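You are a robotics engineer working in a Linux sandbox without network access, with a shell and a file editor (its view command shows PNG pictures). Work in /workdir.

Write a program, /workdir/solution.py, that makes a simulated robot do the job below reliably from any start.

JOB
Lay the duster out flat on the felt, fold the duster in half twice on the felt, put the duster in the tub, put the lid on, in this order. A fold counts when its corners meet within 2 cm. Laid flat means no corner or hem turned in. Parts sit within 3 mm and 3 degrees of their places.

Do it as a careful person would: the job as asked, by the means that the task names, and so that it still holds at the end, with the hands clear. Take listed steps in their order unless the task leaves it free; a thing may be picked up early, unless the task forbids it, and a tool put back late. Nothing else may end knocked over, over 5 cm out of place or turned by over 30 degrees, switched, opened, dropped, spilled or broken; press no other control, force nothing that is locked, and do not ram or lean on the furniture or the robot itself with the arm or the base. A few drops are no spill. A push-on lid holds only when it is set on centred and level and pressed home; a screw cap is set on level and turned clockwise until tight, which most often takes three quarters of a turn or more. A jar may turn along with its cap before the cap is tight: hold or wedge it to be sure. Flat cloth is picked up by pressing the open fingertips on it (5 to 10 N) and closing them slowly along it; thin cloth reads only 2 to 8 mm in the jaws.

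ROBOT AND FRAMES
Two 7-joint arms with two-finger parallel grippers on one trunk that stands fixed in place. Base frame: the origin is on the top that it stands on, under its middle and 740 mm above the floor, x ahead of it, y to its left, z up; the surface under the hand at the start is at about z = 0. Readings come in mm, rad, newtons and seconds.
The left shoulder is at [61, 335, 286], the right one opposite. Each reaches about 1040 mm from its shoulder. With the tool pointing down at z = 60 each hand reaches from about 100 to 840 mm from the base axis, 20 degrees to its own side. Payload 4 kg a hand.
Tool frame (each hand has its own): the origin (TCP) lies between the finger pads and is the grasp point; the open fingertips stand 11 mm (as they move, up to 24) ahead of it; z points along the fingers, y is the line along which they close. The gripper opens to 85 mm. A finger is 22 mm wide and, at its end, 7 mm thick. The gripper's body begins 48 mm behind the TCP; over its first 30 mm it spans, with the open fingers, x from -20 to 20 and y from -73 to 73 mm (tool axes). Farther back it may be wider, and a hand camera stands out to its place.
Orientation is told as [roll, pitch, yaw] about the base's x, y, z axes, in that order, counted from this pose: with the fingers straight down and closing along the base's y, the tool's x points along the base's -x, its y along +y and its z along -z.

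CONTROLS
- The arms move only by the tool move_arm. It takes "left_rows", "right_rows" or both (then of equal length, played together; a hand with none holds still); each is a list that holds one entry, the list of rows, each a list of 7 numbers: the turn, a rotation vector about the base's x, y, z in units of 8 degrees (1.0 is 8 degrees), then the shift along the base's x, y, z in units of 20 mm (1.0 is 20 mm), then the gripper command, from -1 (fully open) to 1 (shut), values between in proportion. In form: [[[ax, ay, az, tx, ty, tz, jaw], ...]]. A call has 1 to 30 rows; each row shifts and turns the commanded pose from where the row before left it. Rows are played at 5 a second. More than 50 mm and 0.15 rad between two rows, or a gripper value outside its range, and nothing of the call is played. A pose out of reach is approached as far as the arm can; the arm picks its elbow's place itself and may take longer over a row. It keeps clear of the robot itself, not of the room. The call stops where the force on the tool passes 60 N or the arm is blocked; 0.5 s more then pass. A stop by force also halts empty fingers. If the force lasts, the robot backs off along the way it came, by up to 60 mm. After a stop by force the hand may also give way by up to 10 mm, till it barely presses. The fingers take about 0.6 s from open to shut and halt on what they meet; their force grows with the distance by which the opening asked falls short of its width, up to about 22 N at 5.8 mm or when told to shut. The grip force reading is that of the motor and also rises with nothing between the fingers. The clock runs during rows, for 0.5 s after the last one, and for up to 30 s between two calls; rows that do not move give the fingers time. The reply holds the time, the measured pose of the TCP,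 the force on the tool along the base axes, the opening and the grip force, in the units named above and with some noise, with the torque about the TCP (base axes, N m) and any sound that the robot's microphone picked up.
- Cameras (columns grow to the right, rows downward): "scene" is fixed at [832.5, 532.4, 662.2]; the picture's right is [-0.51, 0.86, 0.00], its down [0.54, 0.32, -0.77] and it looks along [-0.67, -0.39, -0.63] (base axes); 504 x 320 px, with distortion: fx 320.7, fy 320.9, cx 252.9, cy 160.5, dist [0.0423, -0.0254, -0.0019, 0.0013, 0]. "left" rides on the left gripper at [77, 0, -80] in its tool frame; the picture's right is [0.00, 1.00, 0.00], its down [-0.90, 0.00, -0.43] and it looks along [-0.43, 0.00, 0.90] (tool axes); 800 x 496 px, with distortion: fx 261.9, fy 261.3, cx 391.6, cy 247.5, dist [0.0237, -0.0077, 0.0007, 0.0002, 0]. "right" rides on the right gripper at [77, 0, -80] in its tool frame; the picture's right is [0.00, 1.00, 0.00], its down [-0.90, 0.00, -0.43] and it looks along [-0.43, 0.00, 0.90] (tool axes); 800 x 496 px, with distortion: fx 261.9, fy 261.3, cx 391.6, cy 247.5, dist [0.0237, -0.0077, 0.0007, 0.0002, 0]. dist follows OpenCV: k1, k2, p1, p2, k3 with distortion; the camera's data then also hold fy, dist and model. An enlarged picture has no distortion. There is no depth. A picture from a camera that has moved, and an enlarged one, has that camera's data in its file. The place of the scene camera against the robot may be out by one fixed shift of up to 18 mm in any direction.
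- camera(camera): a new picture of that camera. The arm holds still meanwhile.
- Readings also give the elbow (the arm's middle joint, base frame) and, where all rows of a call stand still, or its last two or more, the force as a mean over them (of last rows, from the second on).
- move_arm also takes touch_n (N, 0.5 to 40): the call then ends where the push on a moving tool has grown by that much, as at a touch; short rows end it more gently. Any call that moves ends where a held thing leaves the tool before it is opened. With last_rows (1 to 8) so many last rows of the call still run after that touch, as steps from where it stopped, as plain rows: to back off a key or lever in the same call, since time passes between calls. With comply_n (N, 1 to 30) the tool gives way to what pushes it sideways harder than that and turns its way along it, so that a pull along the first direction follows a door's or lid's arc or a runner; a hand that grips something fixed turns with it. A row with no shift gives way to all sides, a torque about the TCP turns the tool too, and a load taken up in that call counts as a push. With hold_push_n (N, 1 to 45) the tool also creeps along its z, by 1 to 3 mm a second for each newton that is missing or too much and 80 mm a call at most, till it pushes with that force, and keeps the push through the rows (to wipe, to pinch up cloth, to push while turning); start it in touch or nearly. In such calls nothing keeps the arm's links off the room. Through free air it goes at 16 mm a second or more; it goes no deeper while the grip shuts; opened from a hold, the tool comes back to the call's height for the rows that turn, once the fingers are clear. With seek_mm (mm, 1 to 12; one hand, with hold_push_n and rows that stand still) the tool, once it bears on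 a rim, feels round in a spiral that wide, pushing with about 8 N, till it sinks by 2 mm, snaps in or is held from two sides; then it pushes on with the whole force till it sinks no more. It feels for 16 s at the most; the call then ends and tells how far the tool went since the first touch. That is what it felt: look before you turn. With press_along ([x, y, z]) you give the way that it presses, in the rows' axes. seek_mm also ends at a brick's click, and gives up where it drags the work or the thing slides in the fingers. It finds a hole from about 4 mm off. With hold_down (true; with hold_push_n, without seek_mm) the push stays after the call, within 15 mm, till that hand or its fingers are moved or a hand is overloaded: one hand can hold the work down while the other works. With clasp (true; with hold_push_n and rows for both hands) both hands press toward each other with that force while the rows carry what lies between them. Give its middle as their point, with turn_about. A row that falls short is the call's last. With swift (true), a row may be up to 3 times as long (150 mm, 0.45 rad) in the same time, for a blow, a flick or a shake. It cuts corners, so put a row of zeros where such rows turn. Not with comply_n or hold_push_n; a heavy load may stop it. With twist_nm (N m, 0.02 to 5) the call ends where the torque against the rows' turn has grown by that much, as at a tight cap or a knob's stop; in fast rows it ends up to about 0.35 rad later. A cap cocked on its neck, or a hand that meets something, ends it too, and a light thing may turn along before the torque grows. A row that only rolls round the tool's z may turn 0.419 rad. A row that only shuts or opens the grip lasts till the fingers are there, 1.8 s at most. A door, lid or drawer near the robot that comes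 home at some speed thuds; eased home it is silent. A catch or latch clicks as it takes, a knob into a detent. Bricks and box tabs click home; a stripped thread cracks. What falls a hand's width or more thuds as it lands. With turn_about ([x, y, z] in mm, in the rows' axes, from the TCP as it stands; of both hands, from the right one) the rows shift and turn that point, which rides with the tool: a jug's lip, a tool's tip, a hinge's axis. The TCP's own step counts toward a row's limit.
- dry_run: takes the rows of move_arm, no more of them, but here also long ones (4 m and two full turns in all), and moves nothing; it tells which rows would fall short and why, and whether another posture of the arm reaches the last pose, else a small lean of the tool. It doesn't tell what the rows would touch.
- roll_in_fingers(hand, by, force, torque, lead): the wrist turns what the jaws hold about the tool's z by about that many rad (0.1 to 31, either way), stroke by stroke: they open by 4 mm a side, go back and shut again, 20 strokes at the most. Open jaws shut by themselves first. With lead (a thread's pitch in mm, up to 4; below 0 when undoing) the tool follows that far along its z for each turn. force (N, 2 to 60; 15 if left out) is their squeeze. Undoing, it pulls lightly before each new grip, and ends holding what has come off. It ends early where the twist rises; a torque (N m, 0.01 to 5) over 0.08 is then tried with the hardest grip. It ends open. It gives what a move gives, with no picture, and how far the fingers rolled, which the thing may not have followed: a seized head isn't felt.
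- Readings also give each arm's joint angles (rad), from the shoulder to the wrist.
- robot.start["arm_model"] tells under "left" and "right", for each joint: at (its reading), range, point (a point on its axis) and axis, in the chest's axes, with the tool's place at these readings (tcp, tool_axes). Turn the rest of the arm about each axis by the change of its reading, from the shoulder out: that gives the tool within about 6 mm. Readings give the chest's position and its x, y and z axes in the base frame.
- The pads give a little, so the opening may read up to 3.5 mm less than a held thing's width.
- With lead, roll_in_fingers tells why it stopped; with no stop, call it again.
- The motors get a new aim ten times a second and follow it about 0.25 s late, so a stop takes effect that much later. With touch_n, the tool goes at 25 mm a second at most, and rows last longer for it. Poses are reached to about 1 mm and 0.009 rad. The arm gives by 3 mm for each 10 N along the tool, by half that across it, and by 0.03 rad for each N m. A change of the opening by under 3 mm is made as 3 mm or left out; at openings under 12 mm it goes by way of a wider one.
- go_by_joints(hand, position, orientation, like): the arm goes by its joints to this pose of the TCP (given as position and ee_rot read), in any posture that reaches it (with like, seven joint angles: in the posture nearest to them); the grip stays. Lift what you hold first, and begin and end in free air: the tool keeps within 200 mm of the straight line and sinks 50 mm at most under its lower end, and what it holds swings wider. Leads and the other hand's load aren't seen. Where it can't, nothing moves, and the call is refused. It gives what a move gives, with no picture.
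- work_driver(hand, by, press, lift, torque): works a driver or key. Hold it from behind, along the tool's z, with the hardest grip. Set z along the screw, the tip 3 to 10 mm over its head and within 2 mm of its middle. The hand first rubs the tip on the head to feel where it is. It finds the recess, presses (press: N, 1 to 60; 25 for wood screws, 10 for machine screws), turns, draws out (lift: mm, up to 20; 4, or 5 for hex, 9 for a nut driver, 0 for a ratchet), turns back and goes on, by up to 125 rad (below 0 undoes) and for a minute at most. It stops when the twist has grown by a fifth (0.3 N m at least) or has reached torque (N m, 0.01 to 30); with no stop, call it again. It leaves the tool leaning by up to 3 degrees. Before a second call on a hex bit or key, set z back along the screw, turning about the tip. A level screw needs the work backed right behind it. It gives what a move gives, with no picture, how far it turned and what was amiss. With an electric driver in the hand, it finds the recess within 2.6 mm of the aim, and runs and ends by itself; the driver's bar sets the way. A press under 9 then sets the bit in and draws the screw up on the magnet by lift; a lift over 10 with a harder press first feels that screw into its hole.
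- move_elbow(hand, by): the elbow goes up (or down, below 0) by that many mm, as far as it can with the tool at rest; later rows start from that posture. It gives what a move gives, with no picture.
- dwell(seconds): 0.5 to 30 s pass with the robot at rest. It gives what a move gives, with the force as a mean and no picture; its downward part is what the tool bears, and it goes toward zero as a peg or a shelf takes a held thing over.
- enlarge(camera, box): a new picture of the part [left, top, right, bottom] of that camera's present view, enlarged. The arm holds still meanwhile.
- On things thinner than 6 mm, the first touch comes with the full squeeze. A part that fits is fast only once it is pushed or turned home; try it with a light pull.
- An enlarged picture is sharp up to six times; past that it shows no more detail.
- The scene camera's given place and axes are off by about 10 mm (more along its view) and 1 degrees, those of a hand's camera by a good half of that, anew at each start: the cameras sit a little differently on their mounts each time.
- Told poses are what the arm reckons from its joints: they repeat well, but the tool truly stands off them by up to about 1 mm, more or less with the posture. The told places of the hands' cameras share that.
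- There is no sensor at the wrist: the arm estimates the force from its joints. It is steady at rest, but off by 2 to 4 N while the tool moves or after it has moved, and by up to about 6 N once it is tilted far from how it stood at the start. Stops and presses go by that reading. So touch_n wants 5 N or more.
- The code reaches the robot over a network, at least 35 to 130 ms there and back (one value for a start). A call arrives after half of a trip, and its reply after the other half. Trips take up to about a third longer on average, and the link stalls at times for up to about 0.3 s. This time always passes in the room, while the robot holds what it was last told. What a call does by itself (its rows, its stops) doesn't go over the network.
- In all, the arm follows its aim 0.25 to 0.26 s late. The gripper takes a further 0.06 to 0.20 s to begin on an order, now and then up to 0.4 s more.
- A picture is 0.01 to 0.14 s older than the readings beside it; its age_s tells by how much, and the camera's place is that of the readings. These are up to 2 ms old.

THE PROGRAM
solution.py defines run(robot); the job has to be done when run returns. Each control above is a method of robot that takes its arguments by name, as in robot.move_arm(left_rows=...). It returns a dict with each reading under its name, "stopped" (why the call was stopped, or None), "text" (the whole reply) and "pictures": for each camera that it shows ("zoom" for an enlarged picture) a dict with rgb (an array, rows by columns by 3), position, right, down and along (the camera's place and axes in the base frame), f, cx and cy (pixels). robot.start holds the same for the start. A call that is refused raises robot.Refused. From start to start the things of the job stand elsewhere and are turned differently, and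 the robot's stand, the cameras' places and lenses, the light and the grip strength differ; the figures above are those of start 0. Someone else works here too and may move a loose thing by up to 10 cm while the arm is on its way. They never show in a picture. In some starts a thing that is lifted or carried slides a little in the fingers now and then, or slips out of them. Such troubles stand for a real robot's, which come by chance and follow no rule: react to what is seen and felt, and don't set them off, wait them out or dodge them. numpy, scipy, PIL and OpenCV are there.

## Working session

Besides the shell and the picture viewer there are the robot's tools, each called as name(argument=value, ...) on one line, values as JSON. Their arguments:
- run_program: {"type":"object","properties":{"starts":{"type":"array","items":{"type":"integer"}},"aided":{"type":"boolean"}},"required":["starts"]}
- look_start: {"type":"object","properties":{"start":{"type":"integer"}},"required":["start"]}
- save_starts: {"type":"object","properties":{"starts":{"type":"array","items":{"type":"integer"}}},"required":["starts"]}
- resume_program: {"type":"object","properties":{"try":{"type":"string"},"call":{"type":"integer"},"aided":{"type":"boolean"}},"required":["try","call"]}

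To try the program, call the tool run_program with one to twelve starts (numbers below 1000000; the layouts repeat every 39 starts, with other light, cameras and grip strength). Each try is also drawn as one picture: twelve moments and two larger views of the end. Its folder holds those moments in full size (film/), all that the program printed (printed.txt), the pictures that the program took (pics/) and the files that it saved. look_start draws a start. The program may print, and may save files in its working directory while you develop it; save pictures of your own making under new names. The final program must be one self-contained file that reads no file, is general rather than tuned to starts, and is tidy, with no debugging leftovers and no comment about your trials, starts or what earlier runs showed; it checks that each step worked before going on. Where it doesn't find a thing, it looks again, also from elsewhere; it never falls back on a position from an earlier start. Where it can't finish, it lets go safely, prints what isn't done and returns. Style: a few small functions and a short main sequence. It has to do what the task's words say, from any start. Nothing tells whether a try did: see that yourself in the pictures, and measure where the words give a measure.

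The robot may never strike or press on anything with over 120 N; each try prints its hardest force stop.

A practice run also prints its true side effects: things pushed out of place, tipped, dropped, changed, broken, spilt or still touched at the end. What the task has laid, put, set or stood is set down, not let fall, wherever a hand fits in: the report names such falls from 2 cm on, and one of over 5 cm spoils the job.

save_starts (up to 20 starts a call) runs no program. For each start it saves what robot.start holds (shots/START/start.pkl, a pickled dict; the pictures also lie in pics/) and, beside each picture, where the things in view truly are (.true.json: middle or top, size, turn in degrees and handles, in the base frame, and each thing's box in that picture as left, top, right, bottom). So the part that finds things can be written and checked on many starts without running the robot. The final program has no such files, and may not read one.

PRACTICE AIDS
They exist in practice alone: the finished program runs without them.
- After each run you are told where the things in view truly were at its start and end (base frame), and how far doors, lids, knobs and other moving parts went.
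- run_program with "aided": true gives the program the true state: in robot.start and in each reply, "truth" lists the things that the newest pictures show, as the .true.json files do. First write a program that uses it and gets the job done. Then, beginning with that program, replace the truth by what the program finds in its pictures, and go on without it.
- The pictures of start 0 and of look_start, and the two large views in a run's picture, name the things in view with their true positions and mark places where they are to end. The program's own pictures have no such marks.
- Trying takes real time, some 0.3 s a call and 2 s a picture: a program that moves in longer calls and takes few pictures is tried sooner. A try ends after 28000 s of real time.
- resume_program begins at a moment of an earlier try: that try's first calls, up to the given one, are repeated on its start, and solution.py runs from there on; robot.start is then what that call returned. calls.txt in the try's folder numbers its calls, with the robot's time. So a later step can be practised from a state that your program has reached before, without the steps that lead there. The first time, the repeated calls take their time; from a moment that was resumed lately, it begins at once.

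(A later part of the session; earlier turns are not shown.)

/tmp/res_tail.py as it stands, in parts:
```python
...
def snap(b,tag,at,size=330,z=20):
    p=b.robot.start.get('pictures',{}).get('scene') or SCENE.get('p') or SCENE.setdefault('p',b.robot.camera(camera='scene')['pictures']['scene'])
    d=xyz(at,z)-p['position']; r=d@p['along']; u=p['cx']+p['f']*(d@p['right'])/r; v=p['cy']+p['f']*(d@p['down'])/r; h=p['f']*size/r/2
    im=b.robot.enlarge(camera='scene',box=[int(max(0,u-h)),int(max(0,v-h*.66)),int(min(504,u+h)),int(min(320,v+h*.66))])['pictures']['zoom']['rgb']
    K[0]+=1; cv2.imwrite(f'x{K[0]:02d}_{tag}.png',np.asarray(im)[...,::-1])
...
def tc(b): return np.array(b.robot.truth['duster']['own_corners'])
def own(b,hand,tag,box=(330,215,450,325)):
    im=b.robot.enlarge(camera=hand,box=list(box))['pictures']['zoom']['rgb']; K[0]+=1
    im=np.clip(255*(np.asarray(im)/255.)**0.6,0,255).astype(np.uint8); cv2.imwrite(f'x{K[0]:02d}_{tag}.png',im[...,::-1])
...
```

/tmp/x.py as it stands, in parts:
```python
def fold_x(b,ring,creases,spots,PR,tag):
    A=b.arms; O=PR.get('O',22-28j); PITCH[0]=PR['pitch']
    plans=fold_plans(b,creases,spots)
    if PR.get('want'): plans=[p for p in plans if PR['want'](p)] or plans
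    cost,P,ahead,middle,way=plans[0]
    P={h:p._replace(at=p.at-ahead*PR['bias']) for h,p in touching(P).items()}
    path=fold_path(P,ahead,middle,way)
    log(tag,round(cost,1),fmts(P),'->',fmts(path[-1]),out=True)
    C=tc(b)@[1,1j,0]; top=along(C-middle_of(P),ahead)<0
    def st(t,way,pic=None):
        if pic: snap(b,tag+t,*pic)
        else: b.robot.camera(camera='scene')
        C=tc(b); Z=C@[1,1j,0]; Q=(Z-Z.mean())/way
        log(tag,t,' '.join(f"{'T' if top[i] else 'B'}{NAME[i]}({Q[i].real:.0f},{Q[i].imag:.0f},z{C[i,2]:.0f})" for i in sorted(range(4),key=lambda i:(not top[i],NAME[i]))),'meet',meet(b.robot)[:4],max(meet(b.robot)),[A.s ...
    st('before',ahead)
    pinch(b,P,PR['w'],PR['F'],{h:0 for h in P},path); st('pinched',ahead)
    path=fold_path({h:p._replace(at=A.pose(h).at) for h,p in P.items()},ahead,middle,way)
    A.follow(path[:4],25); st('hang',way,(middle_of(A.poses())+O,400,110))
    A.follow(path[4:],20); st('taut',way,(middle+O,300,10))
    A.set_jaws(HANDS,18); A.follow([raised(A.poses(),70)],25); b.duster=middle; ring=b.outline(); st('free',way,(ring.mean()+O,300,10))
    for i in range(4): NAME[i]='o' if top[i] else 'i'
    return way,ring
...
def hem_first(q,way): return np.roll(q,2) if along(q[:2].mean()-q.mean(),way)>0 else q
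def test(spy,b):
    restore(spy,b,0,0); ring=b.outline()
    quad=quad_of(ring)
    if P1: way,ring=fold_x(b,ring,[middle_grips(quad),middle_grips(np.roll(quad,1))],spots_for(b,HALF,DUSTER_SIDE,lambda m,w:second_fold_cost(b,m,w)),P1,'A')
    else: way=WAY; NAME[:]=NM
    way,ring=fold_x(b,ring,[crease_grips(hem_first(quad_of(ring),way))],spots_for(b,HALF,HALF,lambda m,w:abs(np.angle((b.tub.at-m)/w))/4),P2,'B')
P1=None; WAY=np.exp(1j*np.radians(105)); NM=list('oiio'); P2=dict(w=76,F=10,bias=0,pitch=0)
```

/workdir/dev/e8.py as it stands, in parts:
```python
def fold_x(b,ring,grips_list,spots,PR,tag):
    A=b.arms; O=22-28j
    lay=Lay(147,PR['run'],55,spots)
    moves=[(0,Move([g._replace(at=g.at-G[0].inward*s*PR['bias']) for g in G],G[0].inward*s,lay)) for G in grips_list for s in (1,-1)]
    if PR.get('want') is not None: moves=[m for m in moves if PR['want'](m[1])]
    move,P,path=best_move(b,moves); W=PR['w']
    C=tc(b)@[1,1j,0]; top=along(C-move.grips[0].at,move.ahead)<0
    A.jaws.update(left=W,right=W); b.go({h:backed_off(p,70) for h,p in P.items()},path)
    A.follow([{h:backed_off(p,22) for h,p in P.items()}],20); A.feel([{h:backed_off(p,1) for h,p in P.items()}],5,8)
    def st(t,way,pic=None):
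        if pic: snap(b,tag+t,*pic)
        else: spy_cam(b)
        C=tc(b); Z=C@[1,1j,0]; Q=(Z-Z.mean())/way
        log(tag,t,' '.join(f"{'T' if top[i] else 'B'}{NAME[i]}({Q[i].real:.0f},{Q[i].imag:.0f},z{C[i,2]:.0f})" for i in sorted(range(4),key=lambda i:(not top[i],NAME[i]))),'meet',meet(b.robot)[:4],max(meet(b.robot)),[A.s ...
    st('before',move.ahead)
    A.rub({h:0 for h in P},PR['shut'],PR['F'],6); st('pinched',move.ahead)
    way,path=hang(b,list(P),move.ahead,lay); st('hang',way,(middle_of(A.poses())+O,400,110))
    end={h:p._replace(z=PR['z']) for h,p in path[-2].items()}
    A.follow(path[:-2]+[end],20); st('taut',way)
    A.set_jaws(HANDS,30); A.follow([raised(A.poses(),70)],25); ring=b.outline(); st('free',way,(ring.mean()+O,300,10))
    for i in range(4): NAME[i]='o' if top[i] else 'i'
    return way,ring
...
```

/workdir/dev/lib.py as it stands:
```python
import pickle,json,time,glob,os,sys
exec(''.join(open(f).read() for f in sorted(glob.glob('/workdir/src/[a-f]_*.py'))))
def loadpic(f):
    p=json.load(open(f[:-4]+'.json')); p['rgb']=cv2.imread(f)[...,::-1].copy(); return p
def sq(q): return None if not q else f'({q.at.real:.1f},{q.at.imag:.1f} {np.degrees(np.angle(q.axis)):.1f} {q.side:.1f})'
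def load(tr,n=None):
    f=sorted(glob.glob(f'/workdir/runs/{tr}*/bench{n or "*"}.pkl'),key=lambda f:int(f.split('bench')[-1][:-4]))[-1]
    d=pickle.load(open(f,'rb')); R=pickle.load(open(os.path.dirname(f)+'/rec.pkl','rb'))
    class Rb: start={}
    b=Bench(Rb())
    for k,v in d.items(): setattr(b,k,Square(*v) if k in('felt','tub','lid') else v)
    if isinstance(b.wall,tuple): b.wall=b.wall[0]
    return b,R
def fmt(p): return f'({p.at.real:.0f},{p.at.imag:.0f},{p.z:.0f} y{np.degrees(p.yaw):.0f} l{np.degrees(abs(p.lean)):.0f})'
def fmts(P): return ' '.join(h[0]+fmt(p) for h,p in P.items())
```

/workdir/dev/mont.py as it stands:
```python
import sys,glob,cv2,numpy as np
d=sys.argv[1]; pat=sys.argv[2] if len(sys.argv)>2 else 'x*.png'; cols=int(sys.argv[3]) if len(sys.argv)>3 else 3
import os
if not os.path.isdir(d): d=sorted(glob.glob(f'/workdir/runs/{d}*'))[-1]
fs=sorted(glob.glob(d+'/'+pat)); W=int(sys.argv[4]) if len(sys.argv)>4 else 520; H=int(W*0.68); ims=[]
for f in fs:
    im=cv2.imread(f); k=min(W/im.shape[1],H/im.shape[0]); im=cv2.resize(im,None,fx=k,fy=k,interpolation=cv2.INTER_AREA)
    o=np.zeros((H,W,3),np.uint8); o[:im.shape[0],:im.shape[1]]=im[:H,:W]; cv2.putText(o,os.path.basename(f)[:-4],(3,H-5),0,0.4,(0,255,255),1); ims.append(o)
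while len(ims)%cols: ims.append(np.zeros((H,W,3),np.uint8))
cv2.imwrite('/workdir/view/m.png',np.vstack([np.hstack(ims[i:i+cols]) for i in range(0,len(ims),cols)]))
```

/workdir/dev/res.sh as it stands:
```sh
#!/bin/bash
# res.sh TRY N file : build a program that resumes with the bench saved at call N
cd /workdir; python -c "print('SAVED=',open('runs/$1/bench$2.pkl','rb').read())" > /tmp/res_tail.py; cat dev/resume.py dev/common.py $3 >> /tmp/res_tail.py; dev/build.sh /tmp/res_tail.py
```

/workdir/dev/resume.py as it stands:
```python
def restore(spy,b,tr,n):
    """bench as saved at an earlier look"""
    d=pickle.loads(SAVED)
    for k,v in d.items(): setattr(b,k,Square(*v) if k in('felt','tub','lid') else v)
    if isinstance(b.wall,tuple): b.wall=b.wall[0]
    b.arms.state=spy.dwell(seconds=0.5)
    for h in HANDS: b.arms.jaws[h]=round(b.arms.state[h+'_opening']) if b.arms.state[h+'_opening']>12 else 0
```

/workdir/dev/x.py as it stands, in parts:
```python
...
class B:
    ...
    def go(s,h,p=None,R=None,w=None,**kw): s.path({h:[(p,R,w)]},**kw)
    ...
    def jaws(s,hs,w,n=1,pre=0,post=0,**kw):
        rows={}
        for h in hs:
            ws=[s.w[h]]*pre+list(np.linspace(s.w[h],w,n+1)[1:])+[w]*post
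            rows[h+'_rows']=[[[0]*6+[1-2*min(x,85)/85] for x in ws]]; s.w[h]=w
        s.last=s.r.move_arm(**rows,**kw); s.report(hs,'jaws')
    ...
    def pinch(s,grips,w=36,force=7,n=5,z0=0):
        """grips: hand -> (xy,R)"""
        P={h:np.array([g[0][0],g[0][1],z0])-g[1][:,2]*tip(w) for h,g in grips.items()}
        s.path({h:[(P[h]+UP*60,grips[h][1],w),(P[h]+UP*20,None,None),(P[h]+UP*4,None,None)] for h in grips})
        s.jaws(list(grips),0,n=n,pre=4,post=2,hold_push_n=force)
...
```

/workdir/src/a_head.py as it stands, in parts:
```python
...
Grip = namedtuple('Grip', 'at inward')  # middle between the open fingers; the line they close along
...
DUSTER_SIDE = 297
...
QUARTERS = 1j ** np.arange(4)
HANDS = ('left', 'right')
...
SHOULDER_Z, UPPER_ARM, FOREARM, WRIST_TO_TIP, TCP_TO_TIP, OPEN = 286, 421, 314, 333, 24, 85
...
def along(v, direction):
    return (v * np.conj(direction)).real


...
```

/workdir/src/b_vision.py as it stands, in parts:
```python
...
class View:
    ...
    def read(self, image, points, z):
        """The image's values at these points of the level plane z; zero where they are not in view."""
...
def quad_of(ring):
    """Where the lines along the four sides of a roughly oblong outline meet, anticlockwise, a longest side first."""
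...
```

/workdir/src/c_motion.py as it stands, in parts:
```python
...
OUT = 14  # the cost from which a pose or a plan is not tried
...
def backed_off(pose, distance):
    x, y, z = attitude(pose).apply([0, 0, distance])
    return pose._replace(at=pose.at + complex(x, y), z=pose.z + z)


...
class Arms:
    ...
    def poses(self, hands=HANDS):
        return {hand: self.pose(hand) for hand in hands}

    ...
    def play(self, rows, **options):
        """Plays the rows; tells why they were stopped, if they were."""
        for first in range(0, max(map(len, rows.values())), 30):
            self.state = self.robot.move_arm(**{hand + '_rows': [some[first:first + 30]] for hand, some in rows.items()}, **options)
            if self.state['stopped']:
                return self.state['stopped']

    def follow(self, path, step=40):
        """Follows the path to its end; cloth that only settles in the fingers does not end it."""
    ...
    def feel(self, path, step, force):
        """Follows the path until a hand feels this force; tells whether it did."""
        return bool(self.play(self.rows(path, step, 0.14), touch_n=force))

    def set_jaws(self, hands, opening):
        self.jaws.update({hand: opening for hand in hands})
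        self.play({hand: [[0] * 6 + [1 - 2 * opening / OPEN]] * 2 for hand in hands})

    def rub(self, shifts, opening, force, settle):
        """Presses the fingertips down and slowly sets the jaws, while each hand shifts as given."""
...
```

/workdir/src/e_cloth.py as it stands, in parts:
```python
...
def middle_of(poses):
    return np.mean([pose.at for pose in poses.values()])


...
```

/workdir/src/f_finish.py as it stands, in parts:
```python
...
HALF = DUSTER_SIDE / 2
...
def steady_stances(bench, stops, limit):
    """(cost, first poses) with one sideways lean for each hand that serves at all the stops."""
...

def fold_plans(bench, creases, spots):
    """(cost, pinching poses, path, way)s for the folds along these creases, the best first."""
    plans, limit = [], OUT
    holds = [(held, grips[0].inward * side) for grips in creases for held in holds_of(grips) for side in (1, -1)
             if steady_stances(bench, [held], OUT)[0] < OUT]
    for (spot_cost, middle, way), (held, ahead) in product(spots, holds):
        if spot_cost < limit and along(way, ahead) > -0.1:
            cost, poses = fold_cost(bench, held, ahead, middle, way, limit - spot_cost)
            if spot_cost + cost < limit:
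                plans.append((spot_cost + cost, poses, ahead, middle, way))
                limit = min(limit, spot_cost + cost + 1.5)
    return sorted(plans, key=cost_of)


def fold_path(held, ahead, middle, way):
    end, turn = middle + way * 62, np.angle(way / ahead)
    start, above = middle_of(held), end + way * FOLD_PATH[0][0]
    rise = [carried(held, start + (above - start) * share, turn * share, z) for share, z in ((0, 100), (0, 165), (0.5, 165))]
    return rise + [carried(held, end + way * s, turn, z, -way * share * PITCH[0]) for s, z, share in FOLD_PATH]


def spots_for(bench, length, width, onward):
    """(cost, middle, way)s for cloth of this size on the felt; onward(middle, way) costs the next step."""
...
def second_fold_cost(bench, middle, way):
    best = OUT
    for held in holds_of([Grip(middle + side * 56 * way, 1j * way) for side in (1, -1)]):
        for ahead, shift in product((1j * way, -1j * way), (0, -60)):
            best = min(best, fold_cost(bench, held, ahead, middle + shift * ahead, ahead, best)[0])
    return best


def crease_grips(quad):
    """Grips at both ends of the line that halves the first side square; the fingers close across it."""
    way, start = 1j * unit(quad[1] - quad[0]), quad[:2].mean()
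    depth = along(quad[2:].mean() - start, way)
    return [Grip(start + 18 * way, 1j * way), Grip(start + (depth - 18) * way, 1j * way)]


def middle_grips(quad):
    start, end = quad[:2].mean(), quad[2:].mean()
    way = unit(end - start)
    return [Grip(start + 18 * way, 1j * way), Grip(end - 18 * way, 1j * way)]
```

View /workdir/view/m.png

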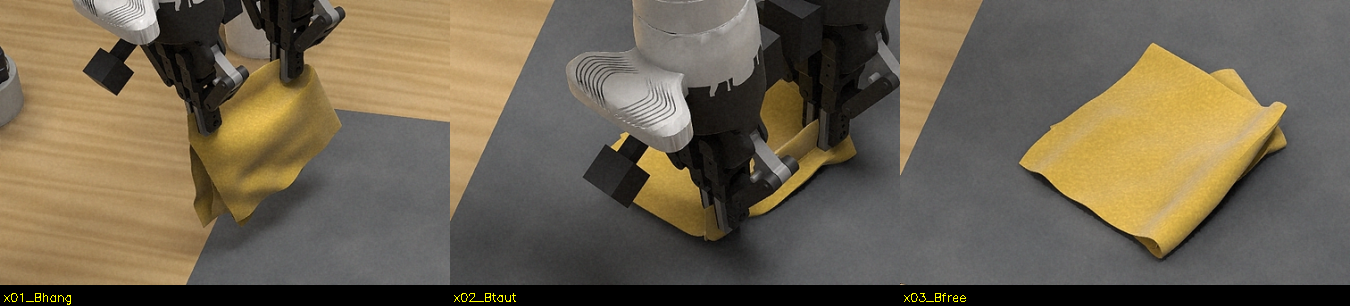

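```bash
cd /workdir; python - <<'E'
s=open('dev/e11.py').read()
s=s.replace("""    pinch(b,P,PR['w'],PR['F'],{h:0 for h in P},path); st('pinched',ahead)
""","""    W=dict(zip(P,PR['w'])); A.jaws.update(W); b.go({h:backed_off(p,70) for h,p in P.items()},path)
    A.follow([{h:backed_off(p,22) for h,p in P.items()}],20); A.feel([{h:backed_off(p,1) for h,p in P.items()}],5,8)
    A.rub({h:0 for h in P},0,PR['F'],6); st('pinched',ahead)
    for h in P: own(b,h,'p'+h[0],(310,200,470,320))
""")
s=s.replace("st('hang',way,(middle_of(A.poses())+O,400,110))","st('hang',way,(middle_of(A.poses())+O,400,110)); [own(b,h,'h'+h[0],(310,200,470,320)) for h in P]")
s=s.replace("st('taut',way,(middle+O,300,10))","st('taut',way)")
s=s.replace("[crease_grips(hem_first(quad_of(ring),way))]","[crease_grips(hem_first(quad_of(ring),way),*P2['ins'])]")
open('dev/e11.py','w').write(s)
s=open('src/f_finish.py').read()
s=s.replace("def crease_grips(quad):","def crease_grips(quad, a=18, b=18):").replace("[Grip(start + 18 * way, 1j * way), Grip(start + (depth - 18) * way, 1j * way)]","[Grip(start + a * way, 1j * way), Grip(start + (depth - b) * way, 1j * way)]")
open('src/f_finish.py','w').write(s)
E
(cat dev/e11.py; echo "P1=None; WAY=np.exp(1j*np.radians(105)); NM=list('oiio'); P2=dict(w=(68,46),ins=(12,6),F=10,bias=0,pitch=0)") > /tmp/x.py; dev/res.sh 048_start2 21 /tmp/x.py; rm -f view/m.png
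```

```text
(no output)
```

resume_program(try="048_start2", call=161, aided=true)

```text
start 2: the program ran to its end; ended at 355 s after 26 calls; force stops 0; side effects: none; picture: runs/052_start2/film.png
truly, at the start (base frame, mm): duster middle [199.0, 77.0, 17.0], its own corners [[311.0, 62.0, 5.0], [261.0, -10.0, 6.0], [125.0, 131.0, 1.0], [252.0, 153.0, 4.0]], 29% lying open; felt top [474.0, 276.0, 0.0], turned 45.0 degrees; duster tub top [768.0, 477.0, 4.0], turned 46.0 degrees; tub middle [768.0, 477.0, 25.0], turned 46.0 degrees; tub lid middle [545.0, 630.0, 17.0], turned -54.0 degrees
truly, at the end (base frame, mm): duster middle [485.0, 197.0, 4.0], its own corners [[454.0, 103.0, 3.0], [453.0, 108.0, 1.0], [416.0, 122.0, 1.0], [461.0, 110.0, 2.0]], 28% lying open; felt top [474.0, 276.0, 0.0], turned 45.0 degrees; duster tub top [768.0, 477.0, 4.0], turned 46.0 degrees; tub middle [768.0, 477.0, 25.0], turned 46.0 degrees; tub lid middle [545.0, 630.0, 17.0], turned -54.0 degrees
[6] B 0.3 r(523,183,0 y-255 l4) l(492,302,0 y-75 l4) -> r(550,159,10 y-255 l4) l(517,277,10 y-75 l4)
[8] B before Ti(-145,4,z1) To(-146,-2,z3) Bi(147,-0,z3) Bo(144,-2,z3) meet [6, 292, 3, 291] 293 [85.1, 18.0]
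[53] B pinched Ti(-115,5,z1) To(-112,-0,z3) Bi(116,-2,z3) Bo(110,-2,z3) meet [6, 231, 6, 222] 231 [4.0, 2.9]
[77] B hang Ti(-13,-1,z45) To(-15,-11,z47) Bi(18,19,z12) Bo(10,-7,z45) meet [10, 49, 43, 25] 56 [3.5, 2.9]
[98] B taut Ti(6,-4,z1) To(5,-10,z2) Bi(-26,19,z1) Bo(15,-5,z2) meet [5, 40, 48, 11] 48 [4.0, 2.9]
[107] B free Ti(6,-5,z1) To(6,-10,z3) Bi(-26,19,z1) Bo(14,-5,z2) meet [5, 40, 47, 10] 47 [85.1, 18.0]
[107] end t 355.0 calls 26 [(0.5), (0.27)]
```

```bash
cd /workdir; python dev/mont.py 052 'x*.png' 3 450
```

```text
(no output)
```

View /workdir/view/m.png

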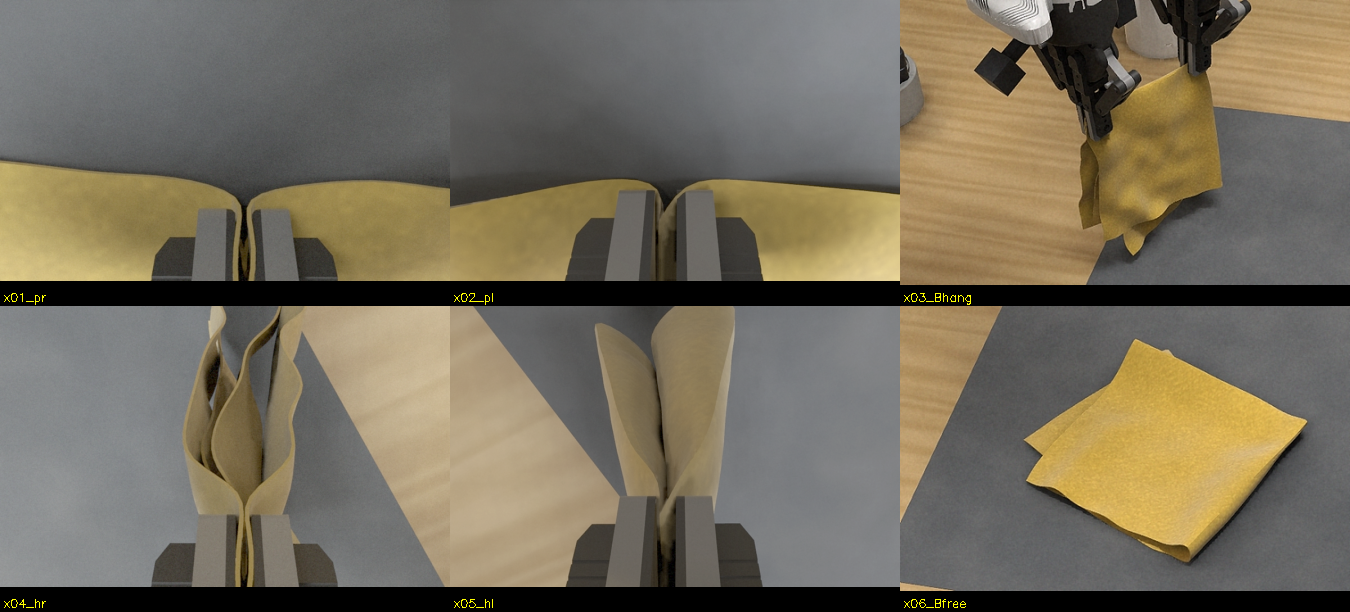

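```bash
cd /workdir; python - <<'E'
s=open('dev/e11.py').read()
a=s.index("    W=dict(zip(P,PR['w']))"); z=s.index("    for h in P: own(b,h,'p'")
s=s[:a]+"""    for k,ws in enumerate(PR['w']):
        if k: A.set_jaws(HANDS,14); A.follow([{h:backed_off(p,12) for h,p in P.items()}],10)
        A.jaws.update(zip(P,ws))
        if k: A.play({h:[[0]*6+[1-2*A.jaws[h]/OPEN]]*2 for h in P})
        else: b.go({h:backed_off(p,70) for h,p in P.items()},path); A.follow([{h:backed_off(p,22) for h,p in P.items()}],20)
        A.feel([{h:backed_off(p,1) for h,p in P.items()}],5,8)
        A.rub({h:0 for h in P},0,PR['F'],6); st('pinched',ahead)
        if k<len(PR['w'])-1: own(b,list(P)[0],'first',(310,200,470,320))
"""+s[z:]
s=s.replace("for h in P: own(b,h,'p'+h[0],(310,200,470,320))","own(b,list(P)[0],'p',(310,200,470,320))").replace("[own(b,h,'h'+h[0],(310,200,470,320)) for h in P]","own(b,list(P)[0],'h',(310,200,470,320))")
open('dev/e11.py','w').write(s)
E
(cat dev/e11.py; echo "P1=None; WAY=np.exp(1j*np.radians(105)); NM=list('oiio'); P2=dict(w=((30,30),(44,24)),ins=(14,6),F=10,bias=0,pitch=0)") > /tmp/x.py; dev/res.sh 048_start2 21 /tmp/x.py; rm -f view/m.png
```

```text
(no output)
```

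resume_program(try="048_start2", call=161, aided=true)

```text
start 2: the program ran to its end; ended at 367 s after 31 calls; force stops 0; side effects: none; picture: runs/053_start2/film.png
truly, at the start (base frame, mm): duster middle [199.0, 77.0, 17.0], its own corners [[311.0, 62.0, 5.0], [261.0, -10.0, 6.0], [125.0, 131.0, 1.0], [252.0, 153.0, 4.0]], 29% lying open; felt top [474.0, 276.0, 0.0], turned 45.0 degrees; duster tub top [768.0, 477.0, 4.0], turned 46.0 degrees; tub middle [768.0, 477.0, 25.0], turned 46.0 degrees; tub lid middle [545.0, 630.0, 17.0], turned -54.0 degrees
truly, at the end (base frame, mm): duster middle [482.0, 194.0, 4.0], its own corners [[448.0, 103.0, 3.0], [444.0, 108.0, 2.0], [413.0, 119.0, 7.0], [445.0, 109.0, 1.0]], 28% lying open; felt top [474.0, 276.0, 0.0], turned 45.0 degrees; duster tub top [768.0, 477.0, 4.0], turned 46.0 degrees; tub middle [768.0, 477.0, 25.0], turned 46.0 degrees; tub lid middle [545.0, 630.0, 17.0], turned -54.0 degrees
[5] B 0.3 r(523,185,0 y-255 l4) l(492,302,0 y-75 l4) -> r(549,160,10 y-255 l4) l(517,276,10 y-75 l4)
[6] B before Ti(-145,4,z1) To(-146,-2,z3) Bi(147,-0,z3) Bo(144,-2,z3) meet [6, 292, 3, 291] 293 [85.1, 18.0]
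[40] B pinched Ti(-134,3,z1) To(-132,-2,z4) Bi(136,0,z4) Bo(131,-1,z3) meet [6, 270, 6, 263] 270 [4.8, 2.4]
[81] B pinched Ti(-126,3,z1) To(-123,-2,z4) Bi(130,2,z4) Bo(119,-2,z1) meet [6, 255, 12, 241] 255 [2.9, 6.4]
[101] B hang Ti(-12,-4,z37) To(-11,-13,z41) Bi(14,13,z8) Bo(9,3,z28) meet [10, 42, 23, 29] 49 [2.9, 2.9]
[123] B taut Ti(6,-3,z2) To(8,-9,z2) Bi(-22,15,z6) Bo(8,-3,z1) meet [6, 33, 35, 6] 38 [2.9, 2.9]
[135] B free Ti(6,-3,z2) To(8,-9,z3) Bi(-21,15,z7) Bo(7,-3,z1) meet [6, 33, 34, 7] 39 [85.1, 18.0]
[135] end t 366.7 calls 31 [(0.5), (0.26)]
```

```bash
cd /workdir; python dev/mont.py 053 'x*.png' 5 320
```

```text
(no output)
```

View /workdir/view/m.png

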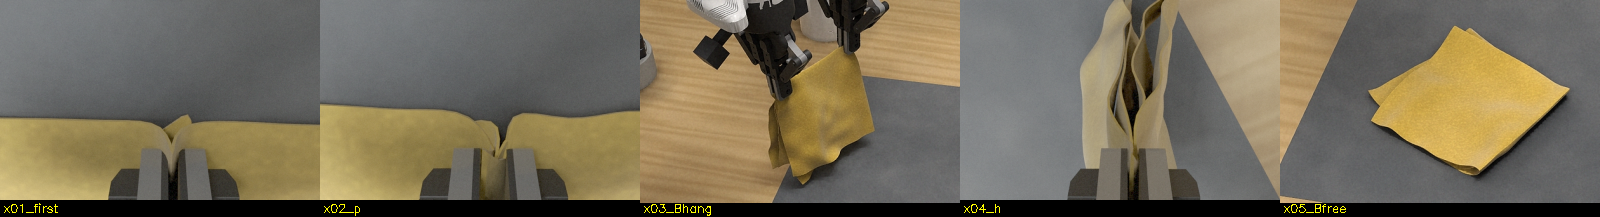

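```bash
cd /workdir; python - <<'E'
s=open('dev/e11.py').read()
s=s.replace("        if pic: snap(b,tag+t,*pic)","        if pic and tag=='B': snap(b,tag+t,*pic)")
s=s.replace("        C=tc(b); Z=C@[1,1j,0]; Q=(Z-Z.mean())/way\n","        C=tc(b); Z=C@[1,1j,0]; Q=(Z-Z.mean())/way\n        if t in('taut','before') or tag=='A' and t!='free': return\n")
s=s.replace("    if PR.get('want'): plans=[p for p in plans if PR['want'](p)] or plans\n","")
s=s.replace("plans=fold_plans(b,creases,spots)","plans=fold_plans(b,creases,spots,PR.get('want'))")
open('dev/e11.py','w').write(s)
s=open('src/f_finish.py').read()
s=s.replace("def fold_plans(bench, creases, spots):","def fold_plans(bench, creases, spots, want=None):").replace("             if steady_stances(bench, [held], OUT)[0] < OUT]","             if steady_stances(bench, [held], OUT)[0] < OUT and (want is None or along(grips[0].inward * side, want) > 0.7)]")
open('src/f_finish.py','w').write(s)
E
cat > /tmp/t.py <<'E'
exec(open('/workdir/dev/lib.py').read())
b,R=load('024_start9',133); r=[r for r in R if r['n']==133][0]; quad=quad_of(r['ring'])
S=spots_for(b,HALF,DUSTER_SIDE,lambda m,w:second_fold_cost(b,m,w))
for want in b.felt.axis*QUARTERS:
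  pl=fold_plans(b,[middle_grips(quad),middle_grips(np.roll(quad,1))],S,want)
  for c,P,a,m,w in pl[:1]: print(np.round(want,1),round(c,1),fmts(P),'->',fmts(fold_path(P,a,m,w)[-1]),np.round(m),round(np.degrees(np.angle(w))))
E
python /tmp/t.py
cat > dev/v.sh <<'E'
#!/bin/bash
# v.sh TRY N harness 'params'
cd /workdir; (cat dev/$3; echo "$4") > /tmp/x.py; dev/res.sh $1 $2 /tmp/x.py; rm -f view/m.png
E
chmod +x dev/v.sh; dev/v.sh 024_start9 133 e11.py "P1=dict(w=((46,46),),F=7,bias=0,pitch=0,O=0,want=0.7+0.7j); P2=dict(w=((68,46),),ins=(14,6),F=10,bias=0,pitch=0,O=0)"
```

```text
(0.7+0.7j) 1.3 l(244,155,0 y-222 l7) r(436,-19,0 y-42 l0) -> l(287,206,10 y-255 l7) r(356,-45,10 y-75 l0) (261+64j) 15
(-0.7+0.7j) 1.7 r(254,-23,0 y-134 l0) l(426,158,0 y-134 l7) -> r(207,-78,10 y-105 l0) l(270,164,10 y-105 l7) (299+27j) 165
(-0.7-0.7j) 2.2 l(244,155,0 y-222 l7) r(436,-19,0 y-42 l0) -> l(272,168,10 y-285 l7) r(206,-83,10 y-105 l0) (299+27j) 165
(0.7-0.7j) 1.1 r(254,-23,0 y-134 l0) l(426,158,0 y-134 l0) -> r(327,-110,10 y-105 l0) l(390,132,10 y-105 l0) (299+27j) -15
```

resume_program(try="024_start9", call=133, aided=true)

```text
start 9: the program ran to its end; ended at 354 s after 44 calls; force stops 0; side effects: none; picture: runs/054_start9/film.png
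truly, at the start (base frame, mm): duster middle [-87.0, -156.0, 17.0], its own corners [[17.0, -188.0, 2.0], [-40.0, -250.0, 10.0], [-147.0, -93.0, 1.0], [-55.0, -49.0, 1.0]], 29% lying open; felt top [262.0, 64.0, 0.0], turned 45.0 degrees; duster tub top [584.0, 226.0, 4.0], turned 48.0 degrees; tub middle [584.0, 226.0, 25.0], turned 48.0 degrees; tub lid middle [325.0, 392.0, 17.0], turned 85.0 degrees
truly, at the end (base frame, mm): duster middle [259.0, 53.0, 8.0], its own corners [[197.0, 115.0, 1.0], [195.0, 119.0, 1.0], [155.0, 81.0, 1.0], [178.0, 83.0, 1.0]], 28% lying open; felt top [262.0, 64.0, 0.0], turned 45.0 degrees; duster tub top [584.0, 226.0, 4.0], turned 48.0 degrees; tub middle [584.0, 226.0, 25.0], turned 48.0 degrees; tub lid middle [325.0, 392.0, 17.0], turned 85.0 degrees
[15] A 1.3 l(240,158,0 y-222 l7) r(437,-20,0 y-42 l0) -> l(286,208,10 y-255 l7) r(356,-47,10 y-75 l0)
[86] A free T(-26,140,z1) T(14,-136,z1) B(19,-149,z1) B(-7,144,z1) meet [294, 19, 279, 14] 294 [84.8, 18.4]
[90] B 0.8 r(225,40,0 y20 l4) l(339,82,0 y-160 l4) -> r(219,-12,10 y15 l4) l(336,20,10 y-165 l4)
[135] B pinched Ti(-116,10,z1) To(-106,-16,z1) Bi(118,4,z1) Bo(104,2,z1) meet [234, 28, 210, 14] 234 [2.8, 4.4]
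[151] B hang Ti(-5,17,z35) To(-14,-23,z57) Bi(14,14,z31) Bo(4,-8,z54) meet [20, 47, 24, 33] 54 [2.8, 2.4]
[182] B free Ti(-15,18,z1) To(11,-30,z1) Bi(-11,19,z1) Bo(15,-7,z1) meet [4, 55, 23, 37] 55 [85.2, 18.4]
[182] end t 353.7 calls 44 [(0.95), (0.48), (0.27)]
```

```bash
cd /workdir; dev/v.sh 024_start9 133 e11.py "P1=dict(w=((46,46),),F=7,bias=0,pitch=0,O=0,want=-0.7+0.7j); P2=dict(w=((68,46),),ins=(14,6),F=10,bias=0,pitch=0,O=0)"
```

```text
(no output)
```

resume_program(try="024_start9", call=133, aided=true)

```text
start 9: the program ran to its end; ended at 355 s after 45 calls; force stops 0; side effects: none; picture: runs/055_start9/film.png
truly, at the start (base frame, mm): duster middle [-87.0, -156.0, 17.0], its own corners [[17.0, -188.0, 2.0], [-40.0, -250.0, 10.0], [-147.0, -93.0, 1.0], [-55.0, -49.0, 1.0]], 29% lying open; felt top [262.0, 64.0, 0.0], turned 45.0 degrees; duster tub top [584.0, 226.0, 4.0], turned 48.0 degrees; tub middle [584.0, 226.0, 25.0], turned 48.0 degrees; tub lid middle [325.0, 392.0, 17.0], turned 85.0 degrees
truly, at the end (base frame, mm): duster middle [278.0, -1.0, 6.0], its own corners [[352.0, -62.0, 1.0], [331.0, -68.0, 2.0], [325.0, -90.0, 1.0], [339.0, -78.0, 4.0]], 28% lying open; felt top [262.0, 64.0, 0.0], turned 45.0 degrees; duster tub top [584.0, 226.0, 4.0], turned 48.0 degrees; tub middle [584.0, 226.0, 25.0], turned 48.0 degrees; tub lid middle [325.0, 392.0, 17.0], turned 85.0 degrees
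[17] A 1.7 r(254,-23,0 y-133 l0) l(430,162,0 y-133 l7) -> r(206,-81,10 y-105 l0) l(271,166,10 y-105 l7)
[95] A free T(-8,-147,z3) T(-7,142,z1) B(7,-144,z1) B(9,148,z1) meet [16, 292, 17, 289] 295 [85.2, 18.4]
[98] B 0.7 r(354,9,0 y-195 l4) l(234,41,0 y-375 l4) -> r(338,34,10 y-195 l4) l(218,65,10 y-375 l4)
[143] B pinched Ti(-121,3,z1) To(-111,-9,z1) Bi(118,11,z1) Bo(114,-4,z3) meet [15, 238, 15, 225] 238 [4.4, 3.2]
[165] B hang Ti(-2,11,z26) To(-13,-6,z46) Bi(5,6,z44) Bo(11,-11,z52) meet [20, 20, 28, 25] 36 [4.0, 3.2]
[207] B free Ti(-18,7,z1) To(-3,-3,z4) Bi(5,7,z2) Bo(16,-12,z1) meet [22, 23, 19, 21] 39 [85.2, 18.0]
[207] end t 354.4 calls 45 [(0.95), (0.5), (0.27)]
```

```bash
cd /workdir; dev/v.sh 024_start9 133 e11.py "P1=dict(w=((46,46),),F=7,bias=0,pitch=0,O=0,want=-0.7-0.7j); P2=dict(w=((68,46),),ins=(14,6),F=10,bias=0,pitch=0,O=0)"
```

```text
(no output)
```

resume_program(try="024_start9", call=133, aided=true)

```text
start 9: the program ran to its end; ended at 346 s after 43 calls; force stops 0; side effects: none; picture: runs/056_start9/film.png
truly, at the start (base frame, mm): duster middle [-87.0, -156.0, 17.0], its own corners [[17.0, -188.0, 2.0], [-40.0, -250.0, 10.0], [-147.0, -93.0, 1.0], [-55.0, -49.0, 1.0]], 29% lying open; felt top [262.0, 64.0, 0.0], turned 45.0 degrees; duster tub top [584.0, 226.0, 4.0], turned 48.0 degrees; tub middle [584.0, 226.0, 25.0], turned 48.0 degrees; tub lid middle [325.0, 392.0, 17.0], turned 85.0 degrees
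truly, at the end (base frame, mm): duster middle [275.0, 1.0, 9.0], its own corners [[314.0, -76.0, 14.0], [336.0, -59.0, 1.0], [342.0, -83.0, 1.0], [318.0, -73.0, 11.0]], 26% lying open; felt top [262.0, 64.0, 0.0], turned 45.0 degrees; duster tub top [584.0, 226.0, 4.0], turned 48.0 degrees; tub middle [584.0, 226.0, 25.0], turned 48.0 degrees; tub lid middle [325.0, 392.0, 17.0], turned 85.0 degrees
[17] A 2.2 l(240,158,0 y-222 l7) r(436,-20,0 y-42 l0) -> l(272,171,10 y-285 l7) r(205,-85,10 y-105 l0)
[102] A free T(-7,147,z5) T(4,-141,z3) B(1,-147,z1) B(2,141,z9) meet [288, 7, 288, 11] 294 [85.2, 18.4]
[106] B 0.6 r(334,18,0 y-192 l5) l(232,39,0 y-372 l5) -> r(328,37,10 y-195 l5) l(227,63,10 y-375 l5)
[154] B pinched Ti(-110,17,z16) To(-115,10,z17) Bi(118,-14,z2) Bo(107,-14,z3) meet [223, 11, 231, 9] 235 [2.0, 6.4]
[169] B hang Ti(-15,11,z44) To(-17,14,z43) Bi(20,-15,z35) Bo(12,-11,z54) meet [40, 21, 44, 4] 48 [2.0, 3.2]
[195] B free Ti(-3,9,z11) To(-7,12,z14) Bi(-6,-17,z1) Bo(15,-5,z1) meet [31, 25, 28, 6] 32 [84.8, 18.0]
[195] end t 345.3 calls 43 [(0.95), (0.44), (0.25)]
```

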